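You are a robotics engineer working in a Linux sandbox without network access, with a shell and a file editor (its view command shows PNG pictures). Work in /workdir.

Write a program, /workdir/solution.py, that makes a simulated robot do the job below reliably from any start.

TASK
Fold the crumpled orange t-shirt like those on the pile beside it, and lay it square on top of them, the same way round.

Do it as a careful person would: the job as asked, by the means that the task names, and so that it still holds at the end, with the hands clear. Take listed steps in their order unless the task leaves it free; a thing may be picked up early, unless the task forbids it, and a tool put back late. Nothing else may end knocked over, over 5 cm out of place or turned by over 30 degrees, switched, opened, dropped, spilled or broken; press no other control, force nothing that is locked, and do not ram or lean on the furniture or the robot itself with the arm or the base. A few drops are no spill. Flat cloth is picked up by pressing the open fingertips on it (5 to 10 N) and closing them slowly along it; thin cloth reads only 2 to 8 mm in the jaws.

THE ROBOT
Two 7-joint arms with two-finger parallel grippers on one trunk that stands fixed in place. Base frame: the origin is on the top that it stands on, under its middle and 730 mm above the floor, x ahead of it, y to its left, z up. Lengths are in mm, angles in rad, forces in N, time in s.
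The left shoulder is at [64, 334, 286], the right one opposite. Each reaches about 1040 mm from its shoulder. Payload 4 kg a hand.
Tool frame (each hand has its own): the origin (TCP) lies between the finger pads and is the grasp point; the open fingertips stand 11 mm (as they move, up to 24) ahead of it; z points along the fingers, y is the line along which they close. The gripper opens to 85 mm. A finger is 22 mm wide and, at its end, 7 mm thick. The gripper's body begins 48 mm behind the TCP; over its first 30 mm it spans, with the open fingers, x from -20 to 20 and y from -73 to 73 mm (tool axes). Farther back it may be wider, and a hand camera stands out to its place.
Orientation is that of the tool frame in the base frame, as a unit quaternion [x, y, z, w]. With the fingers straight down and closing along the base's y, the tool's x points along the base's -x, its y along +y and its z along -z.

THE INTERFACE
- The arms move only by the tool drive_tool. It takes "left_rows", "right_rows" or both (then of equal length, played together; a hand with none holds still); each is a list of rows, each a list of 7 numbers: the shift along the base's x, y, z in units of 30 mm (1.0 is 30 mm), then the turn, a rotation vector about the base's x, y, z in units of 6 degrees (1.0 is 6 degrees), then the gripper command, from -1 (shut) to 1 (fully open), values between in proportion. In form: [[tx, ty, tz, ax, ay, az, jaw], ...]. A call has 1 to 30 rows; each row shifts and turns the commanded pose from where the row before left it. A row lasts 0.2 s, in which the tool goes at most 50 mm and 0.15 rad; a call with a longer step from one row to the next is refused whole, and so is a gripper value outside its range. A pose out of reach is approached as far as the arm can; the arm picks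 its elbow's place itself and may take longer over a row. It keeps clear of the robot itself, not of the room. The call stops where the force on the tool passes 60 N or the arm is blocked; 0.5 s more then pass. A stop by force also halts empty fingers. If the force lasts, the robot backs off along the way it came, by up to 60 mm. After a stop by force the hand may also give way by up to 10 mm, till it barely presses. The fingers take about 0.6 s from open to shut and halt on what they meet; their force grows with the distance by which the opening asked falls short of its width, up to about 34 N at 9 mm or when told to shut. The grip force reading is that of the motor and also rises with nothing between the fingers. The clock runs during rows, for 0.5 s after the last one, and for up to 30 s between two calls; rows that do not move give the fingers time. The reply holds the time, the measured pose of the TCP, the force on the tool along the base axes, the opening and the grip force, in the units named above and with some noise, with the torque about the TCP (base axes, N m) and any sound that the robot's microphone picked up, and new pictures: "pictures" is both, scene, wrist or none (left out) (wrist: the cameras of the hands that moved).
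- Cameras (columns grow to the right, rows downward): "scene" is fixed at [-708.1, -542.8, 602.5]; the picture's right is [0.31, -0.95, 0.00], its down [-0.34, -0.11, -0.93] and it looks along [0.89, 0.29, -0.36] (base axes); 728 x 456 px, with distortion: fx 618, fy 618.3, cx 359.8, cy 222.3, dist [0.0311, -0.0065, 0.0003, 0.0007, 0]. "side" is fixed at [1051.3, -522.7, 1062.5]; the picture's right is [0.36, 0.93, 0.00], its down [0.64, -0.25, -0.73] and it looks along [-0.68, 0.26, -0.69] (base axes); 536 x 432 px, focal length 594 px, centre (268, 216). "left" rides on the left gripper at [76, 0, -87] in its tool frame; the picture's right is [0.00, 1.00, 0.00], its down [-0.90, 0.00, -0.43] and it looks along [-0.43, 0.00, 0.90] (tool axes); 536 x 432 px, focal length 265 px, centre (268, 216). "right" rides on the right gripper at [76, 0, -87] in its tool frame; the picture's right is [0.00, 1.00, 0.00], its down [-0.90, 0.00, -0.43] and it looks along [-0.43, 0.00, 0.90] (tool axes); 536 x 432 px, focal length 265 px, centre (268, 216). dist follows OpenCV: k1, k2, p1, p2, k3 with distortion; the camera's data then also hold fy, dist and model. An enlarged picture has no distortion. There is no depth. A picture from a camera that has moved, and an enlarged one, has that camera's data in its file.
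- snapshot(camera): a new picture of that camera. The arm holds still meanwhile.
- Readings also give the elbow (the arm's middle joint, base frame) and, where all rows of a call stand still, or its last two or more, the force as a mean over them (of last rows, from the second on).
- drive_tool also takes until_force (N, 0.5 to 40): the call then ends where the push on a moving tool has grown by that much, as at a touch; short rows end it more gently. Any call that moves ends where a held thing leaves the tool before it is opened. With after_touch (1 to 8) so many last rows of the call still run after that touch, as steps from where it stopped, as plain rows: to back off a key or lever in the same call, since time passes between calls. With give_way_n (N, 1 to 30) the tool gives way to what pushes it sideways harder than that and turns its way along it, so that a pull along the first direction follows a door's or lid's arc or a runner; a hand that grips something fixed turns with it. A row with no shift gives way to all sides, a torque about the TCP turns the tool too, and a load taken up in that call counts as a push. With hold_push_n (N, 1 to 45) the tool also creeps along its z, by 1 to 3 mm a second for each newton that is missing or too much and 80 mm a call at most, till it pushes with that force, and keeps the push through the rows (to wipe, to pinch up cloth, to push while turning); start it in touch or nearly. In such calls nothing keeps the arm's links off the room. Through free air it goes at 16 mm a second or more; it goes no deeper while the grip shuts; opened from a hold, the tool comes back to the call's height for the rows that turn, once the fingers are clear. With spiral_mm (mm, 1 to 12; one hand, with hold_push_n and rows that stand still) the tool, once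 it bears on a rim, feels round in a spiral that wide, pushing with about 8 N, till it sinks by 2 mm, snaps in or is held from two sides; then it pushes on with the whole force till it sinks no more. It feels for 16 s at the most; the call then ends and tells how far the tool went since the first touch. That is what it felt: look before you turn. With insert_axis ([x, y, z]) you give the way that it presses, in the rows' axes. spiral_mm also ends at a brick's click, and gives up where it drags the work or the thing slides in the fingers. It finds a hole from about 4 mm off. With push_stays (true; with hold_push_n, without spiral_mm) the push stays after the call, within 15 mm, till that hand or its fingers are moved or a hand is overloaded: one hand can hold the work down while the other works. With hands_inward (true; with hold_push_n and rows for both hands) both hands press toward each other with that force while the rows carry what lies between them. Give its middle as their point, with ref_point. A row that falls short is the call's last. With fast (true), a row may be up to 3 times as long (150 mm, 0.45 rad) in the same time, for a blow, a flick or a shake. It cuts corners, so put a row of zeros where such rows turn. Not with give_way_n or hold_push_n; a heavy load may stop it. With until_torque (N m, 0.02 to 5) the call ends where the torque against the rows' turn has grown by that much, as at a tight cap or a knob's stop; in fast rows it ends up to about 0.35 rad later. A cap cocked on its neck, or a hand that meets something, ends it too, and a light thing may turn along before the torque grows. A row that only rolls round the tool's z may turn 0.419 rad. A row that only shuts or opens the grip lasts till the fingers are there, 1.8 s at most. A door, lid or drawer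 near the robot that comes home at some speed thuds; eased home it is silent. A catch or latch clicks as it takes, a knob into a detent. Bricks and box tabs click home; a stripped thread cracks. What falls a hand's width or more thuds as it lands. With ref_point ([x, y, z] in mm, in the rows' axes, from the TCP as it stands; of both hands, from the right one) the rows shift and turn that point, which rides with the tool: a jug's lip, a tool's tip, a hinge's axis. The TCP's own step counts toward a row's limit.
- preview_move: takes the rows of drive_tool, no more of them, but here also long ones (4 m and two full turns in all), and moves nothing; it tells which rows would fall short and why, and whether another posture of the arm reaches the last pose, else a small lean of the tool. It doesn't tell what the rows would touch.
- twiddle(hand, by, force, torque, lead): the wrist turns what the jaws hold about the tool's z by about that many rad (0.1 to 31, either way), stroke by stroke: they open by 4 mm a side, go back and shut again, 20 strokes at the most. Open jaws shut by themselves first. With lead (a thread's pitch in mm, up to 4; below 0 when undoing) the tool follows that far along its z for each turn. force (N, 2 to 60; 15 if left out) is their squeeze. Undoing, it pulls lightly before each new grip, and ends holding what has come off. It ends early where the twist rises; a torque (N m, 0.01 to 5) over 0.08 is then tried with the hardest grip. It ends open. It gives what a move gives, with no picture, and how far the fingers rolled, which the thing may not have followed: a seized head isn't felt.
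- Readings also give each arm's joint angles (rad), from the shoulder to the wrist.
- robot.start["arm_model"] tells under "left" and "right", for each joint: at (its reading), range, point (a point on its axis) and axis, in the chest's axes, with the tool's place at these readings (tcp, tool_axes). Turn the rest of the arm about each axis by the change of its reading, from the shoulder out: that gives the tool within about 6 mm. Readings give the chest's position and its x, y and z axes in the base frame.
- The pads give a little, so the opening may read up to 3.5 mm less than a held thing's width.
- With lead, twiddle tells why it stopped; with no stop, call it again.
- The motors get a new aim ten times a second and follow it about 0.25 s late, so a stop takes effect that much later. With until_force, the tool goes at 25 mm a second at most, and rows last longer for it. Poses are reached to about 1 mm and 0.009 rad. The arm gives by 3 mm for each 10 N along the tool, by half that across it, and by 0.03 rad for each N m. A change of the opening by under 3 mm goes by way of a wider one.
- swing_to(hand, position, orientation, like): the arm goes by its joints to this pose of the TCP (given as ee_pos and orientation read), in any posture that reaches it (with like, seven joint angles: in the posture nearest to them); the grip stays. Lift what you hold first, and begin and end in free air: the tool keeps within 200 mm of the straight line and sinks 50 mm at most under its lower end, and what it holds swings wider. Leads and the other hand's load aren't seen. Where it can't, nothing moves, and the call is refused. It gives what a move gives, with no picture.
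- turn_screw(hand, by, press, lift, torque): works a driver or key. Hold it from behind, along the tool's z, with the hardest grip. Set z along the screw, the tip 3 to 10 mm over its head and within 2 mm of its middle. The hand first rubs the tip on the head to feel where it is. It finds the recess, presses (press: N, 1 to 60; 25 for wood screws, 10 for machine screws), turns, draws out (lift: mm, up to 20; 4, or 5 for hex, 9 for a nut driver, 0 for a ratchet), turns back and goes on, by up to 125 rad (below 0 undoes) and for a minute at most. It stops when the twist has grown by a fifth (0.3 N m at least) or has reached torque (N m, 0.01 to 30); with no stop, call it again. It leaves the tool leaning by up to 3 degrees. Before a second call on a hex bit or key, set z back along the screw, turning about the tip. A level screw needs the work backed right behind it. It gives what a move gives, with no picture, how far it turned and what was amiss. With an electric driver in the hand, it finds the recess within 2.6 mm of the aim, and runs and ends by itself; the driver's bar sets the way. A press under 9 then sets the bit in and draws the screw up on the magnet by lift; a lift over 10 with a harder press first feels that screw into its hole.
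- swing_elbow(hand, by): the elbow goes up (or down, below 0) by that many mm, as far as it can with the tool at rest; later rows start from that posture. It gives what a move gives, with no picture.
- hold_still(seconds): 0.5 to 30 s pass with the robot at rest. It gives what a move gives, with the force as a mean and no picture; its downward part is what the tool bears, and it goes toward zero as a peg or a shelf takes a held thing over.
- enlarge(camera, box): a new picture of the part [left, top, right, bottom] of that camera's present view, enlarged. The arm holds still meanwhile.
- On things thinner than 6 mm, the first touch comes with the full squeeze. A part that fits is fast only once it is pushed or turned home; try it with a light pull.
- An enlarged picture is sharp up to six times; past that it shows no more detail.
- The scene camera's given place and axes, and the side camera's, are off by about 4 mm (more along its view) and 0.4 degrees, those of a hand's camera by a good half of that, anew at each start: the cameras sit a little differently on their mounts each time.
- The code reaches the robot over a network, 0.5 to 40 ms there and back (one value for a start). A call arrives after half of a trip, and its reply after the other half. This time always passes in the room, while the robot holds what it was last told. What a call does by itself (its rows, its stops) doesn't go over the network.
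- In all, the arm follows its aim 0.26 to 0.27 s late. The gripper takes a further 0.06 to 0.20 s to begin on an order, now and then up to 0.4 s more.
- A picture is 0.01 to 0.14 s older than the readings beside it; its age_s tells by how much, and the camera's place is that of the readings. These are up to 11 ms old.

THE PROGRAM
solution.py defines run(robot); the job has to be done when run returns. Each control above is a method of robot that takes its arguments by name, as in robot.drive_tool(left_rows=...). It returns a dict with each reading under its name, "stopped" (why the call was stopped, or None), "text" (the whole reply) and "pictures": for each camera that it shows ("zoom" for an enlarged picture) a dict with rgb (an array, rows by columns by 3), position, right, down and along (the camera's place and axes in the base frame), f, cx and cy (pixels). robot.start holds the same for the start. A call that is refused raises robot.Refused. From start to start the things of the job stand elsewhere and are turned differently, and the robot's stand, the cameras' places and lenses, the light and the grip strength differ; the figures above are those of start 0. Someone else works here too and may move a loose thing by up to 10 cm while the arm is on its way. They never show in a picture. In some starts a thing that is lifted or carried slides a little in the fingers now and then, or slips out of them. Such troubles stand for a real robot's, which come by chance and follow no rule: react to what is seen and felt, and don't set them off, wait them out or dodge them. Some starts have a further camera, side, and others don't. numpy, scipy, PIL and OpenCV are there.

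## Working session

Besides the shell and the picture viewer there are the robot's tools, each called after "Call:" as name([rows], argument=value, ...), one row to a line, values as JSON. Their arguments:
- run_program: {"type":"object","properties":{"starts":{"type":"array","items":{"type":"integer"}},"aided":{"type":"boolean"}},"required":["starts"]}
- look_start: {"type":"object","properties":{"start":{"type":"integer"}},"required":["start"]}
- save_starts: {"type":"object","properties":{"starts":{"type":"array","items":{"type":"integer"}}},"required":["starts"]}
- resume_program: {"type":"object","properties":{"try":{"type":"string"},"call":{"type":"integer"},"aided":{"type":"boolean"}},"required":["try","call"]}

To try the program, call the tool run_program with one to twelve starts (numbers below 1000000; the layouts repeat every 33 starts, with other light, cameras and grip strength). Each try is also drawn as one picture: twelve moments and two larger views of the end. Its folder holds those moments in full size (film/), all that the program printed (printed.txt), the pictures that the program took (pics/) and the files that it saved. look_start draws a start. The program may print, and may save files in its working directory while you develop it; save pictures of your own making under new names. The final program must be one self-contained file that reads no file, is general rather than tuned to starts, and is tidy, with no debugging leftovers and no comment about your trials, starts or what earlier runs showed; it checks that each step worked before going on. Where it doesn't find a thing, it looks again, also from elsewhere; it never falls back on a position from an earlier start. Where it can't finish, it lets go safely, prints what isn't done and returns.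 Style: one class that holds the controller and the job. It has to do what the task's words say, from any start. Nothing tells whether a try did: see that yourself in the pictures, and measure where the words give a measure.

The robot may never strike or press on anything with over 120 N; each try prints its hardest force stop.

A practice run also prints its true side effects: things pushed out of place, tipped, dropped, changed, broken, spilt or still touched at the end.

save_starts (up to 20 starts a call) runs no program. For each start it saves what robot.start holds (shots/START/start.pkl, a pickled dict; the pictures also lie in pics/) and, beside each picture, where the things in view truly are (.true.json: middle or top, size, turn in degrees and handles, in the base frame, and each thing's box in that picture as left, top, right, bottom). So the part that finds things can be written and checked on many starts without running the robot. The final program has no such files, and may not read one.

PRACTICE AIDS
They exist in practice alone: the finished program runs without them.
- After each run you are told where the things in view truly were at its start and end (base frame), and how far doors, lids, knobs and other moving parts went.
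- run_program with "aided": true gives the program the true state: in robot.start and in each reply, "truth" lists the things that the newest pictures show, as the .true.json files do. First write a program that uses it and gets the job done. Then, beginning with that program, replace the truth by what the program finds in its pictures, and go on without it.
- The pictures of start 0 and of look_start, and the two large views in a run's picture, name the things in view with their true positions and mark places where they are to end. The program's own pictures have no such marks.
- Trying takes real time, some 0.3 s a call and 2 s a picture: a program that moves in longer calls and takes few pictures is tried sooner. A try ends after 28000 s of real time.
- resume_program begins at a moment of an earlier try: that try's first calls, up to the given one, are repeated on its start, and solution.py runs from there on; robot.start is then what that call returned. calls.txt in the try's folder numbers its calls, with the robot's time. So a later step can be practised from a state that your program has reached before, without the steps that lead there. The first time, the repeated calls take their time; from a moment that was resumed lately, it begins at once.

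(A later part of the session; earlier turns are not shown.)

View /workdir/dev/o.png

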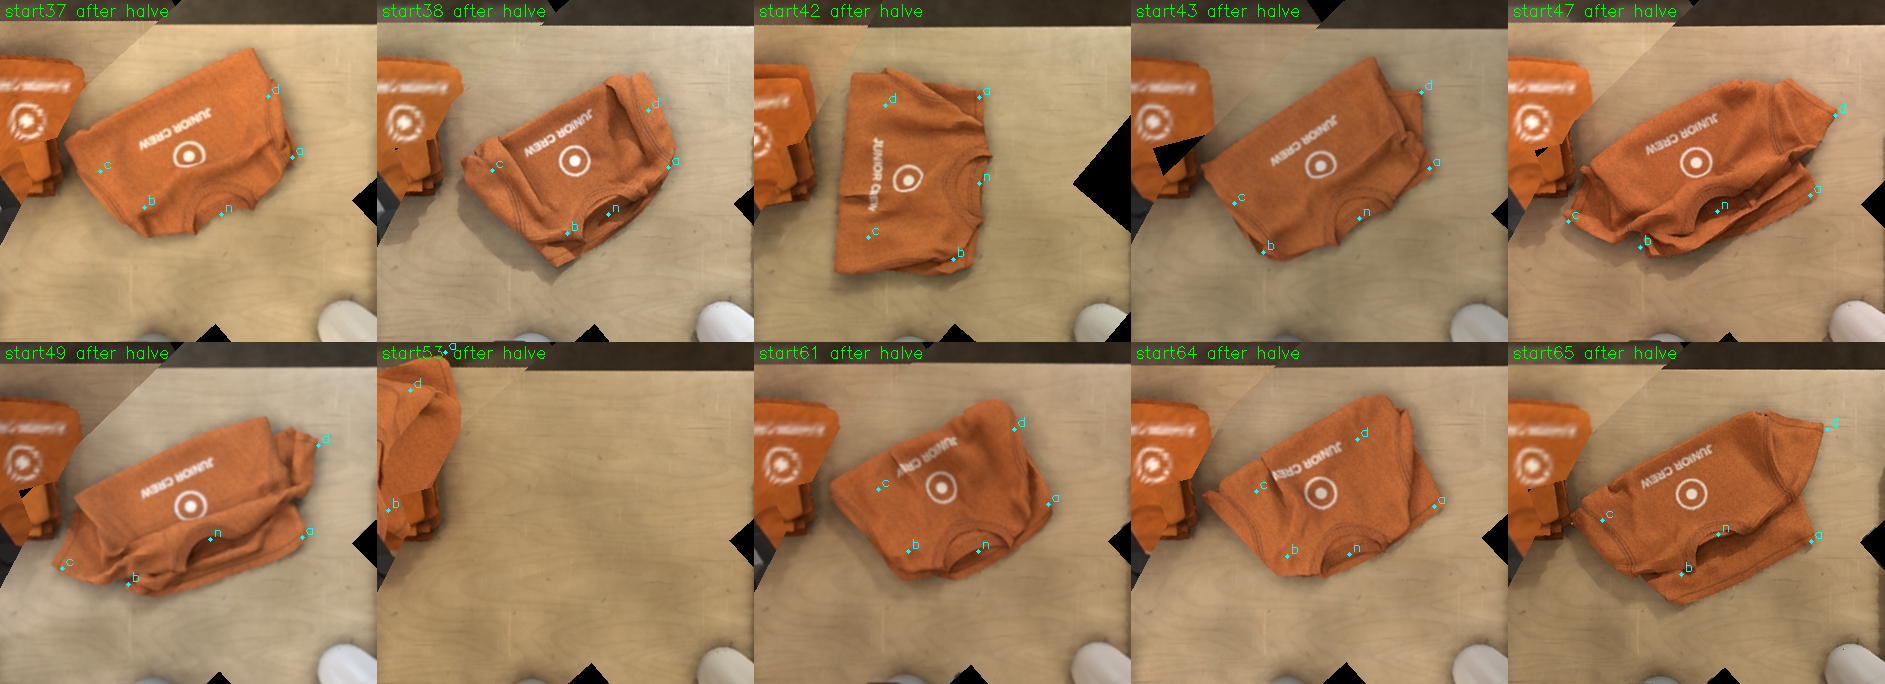

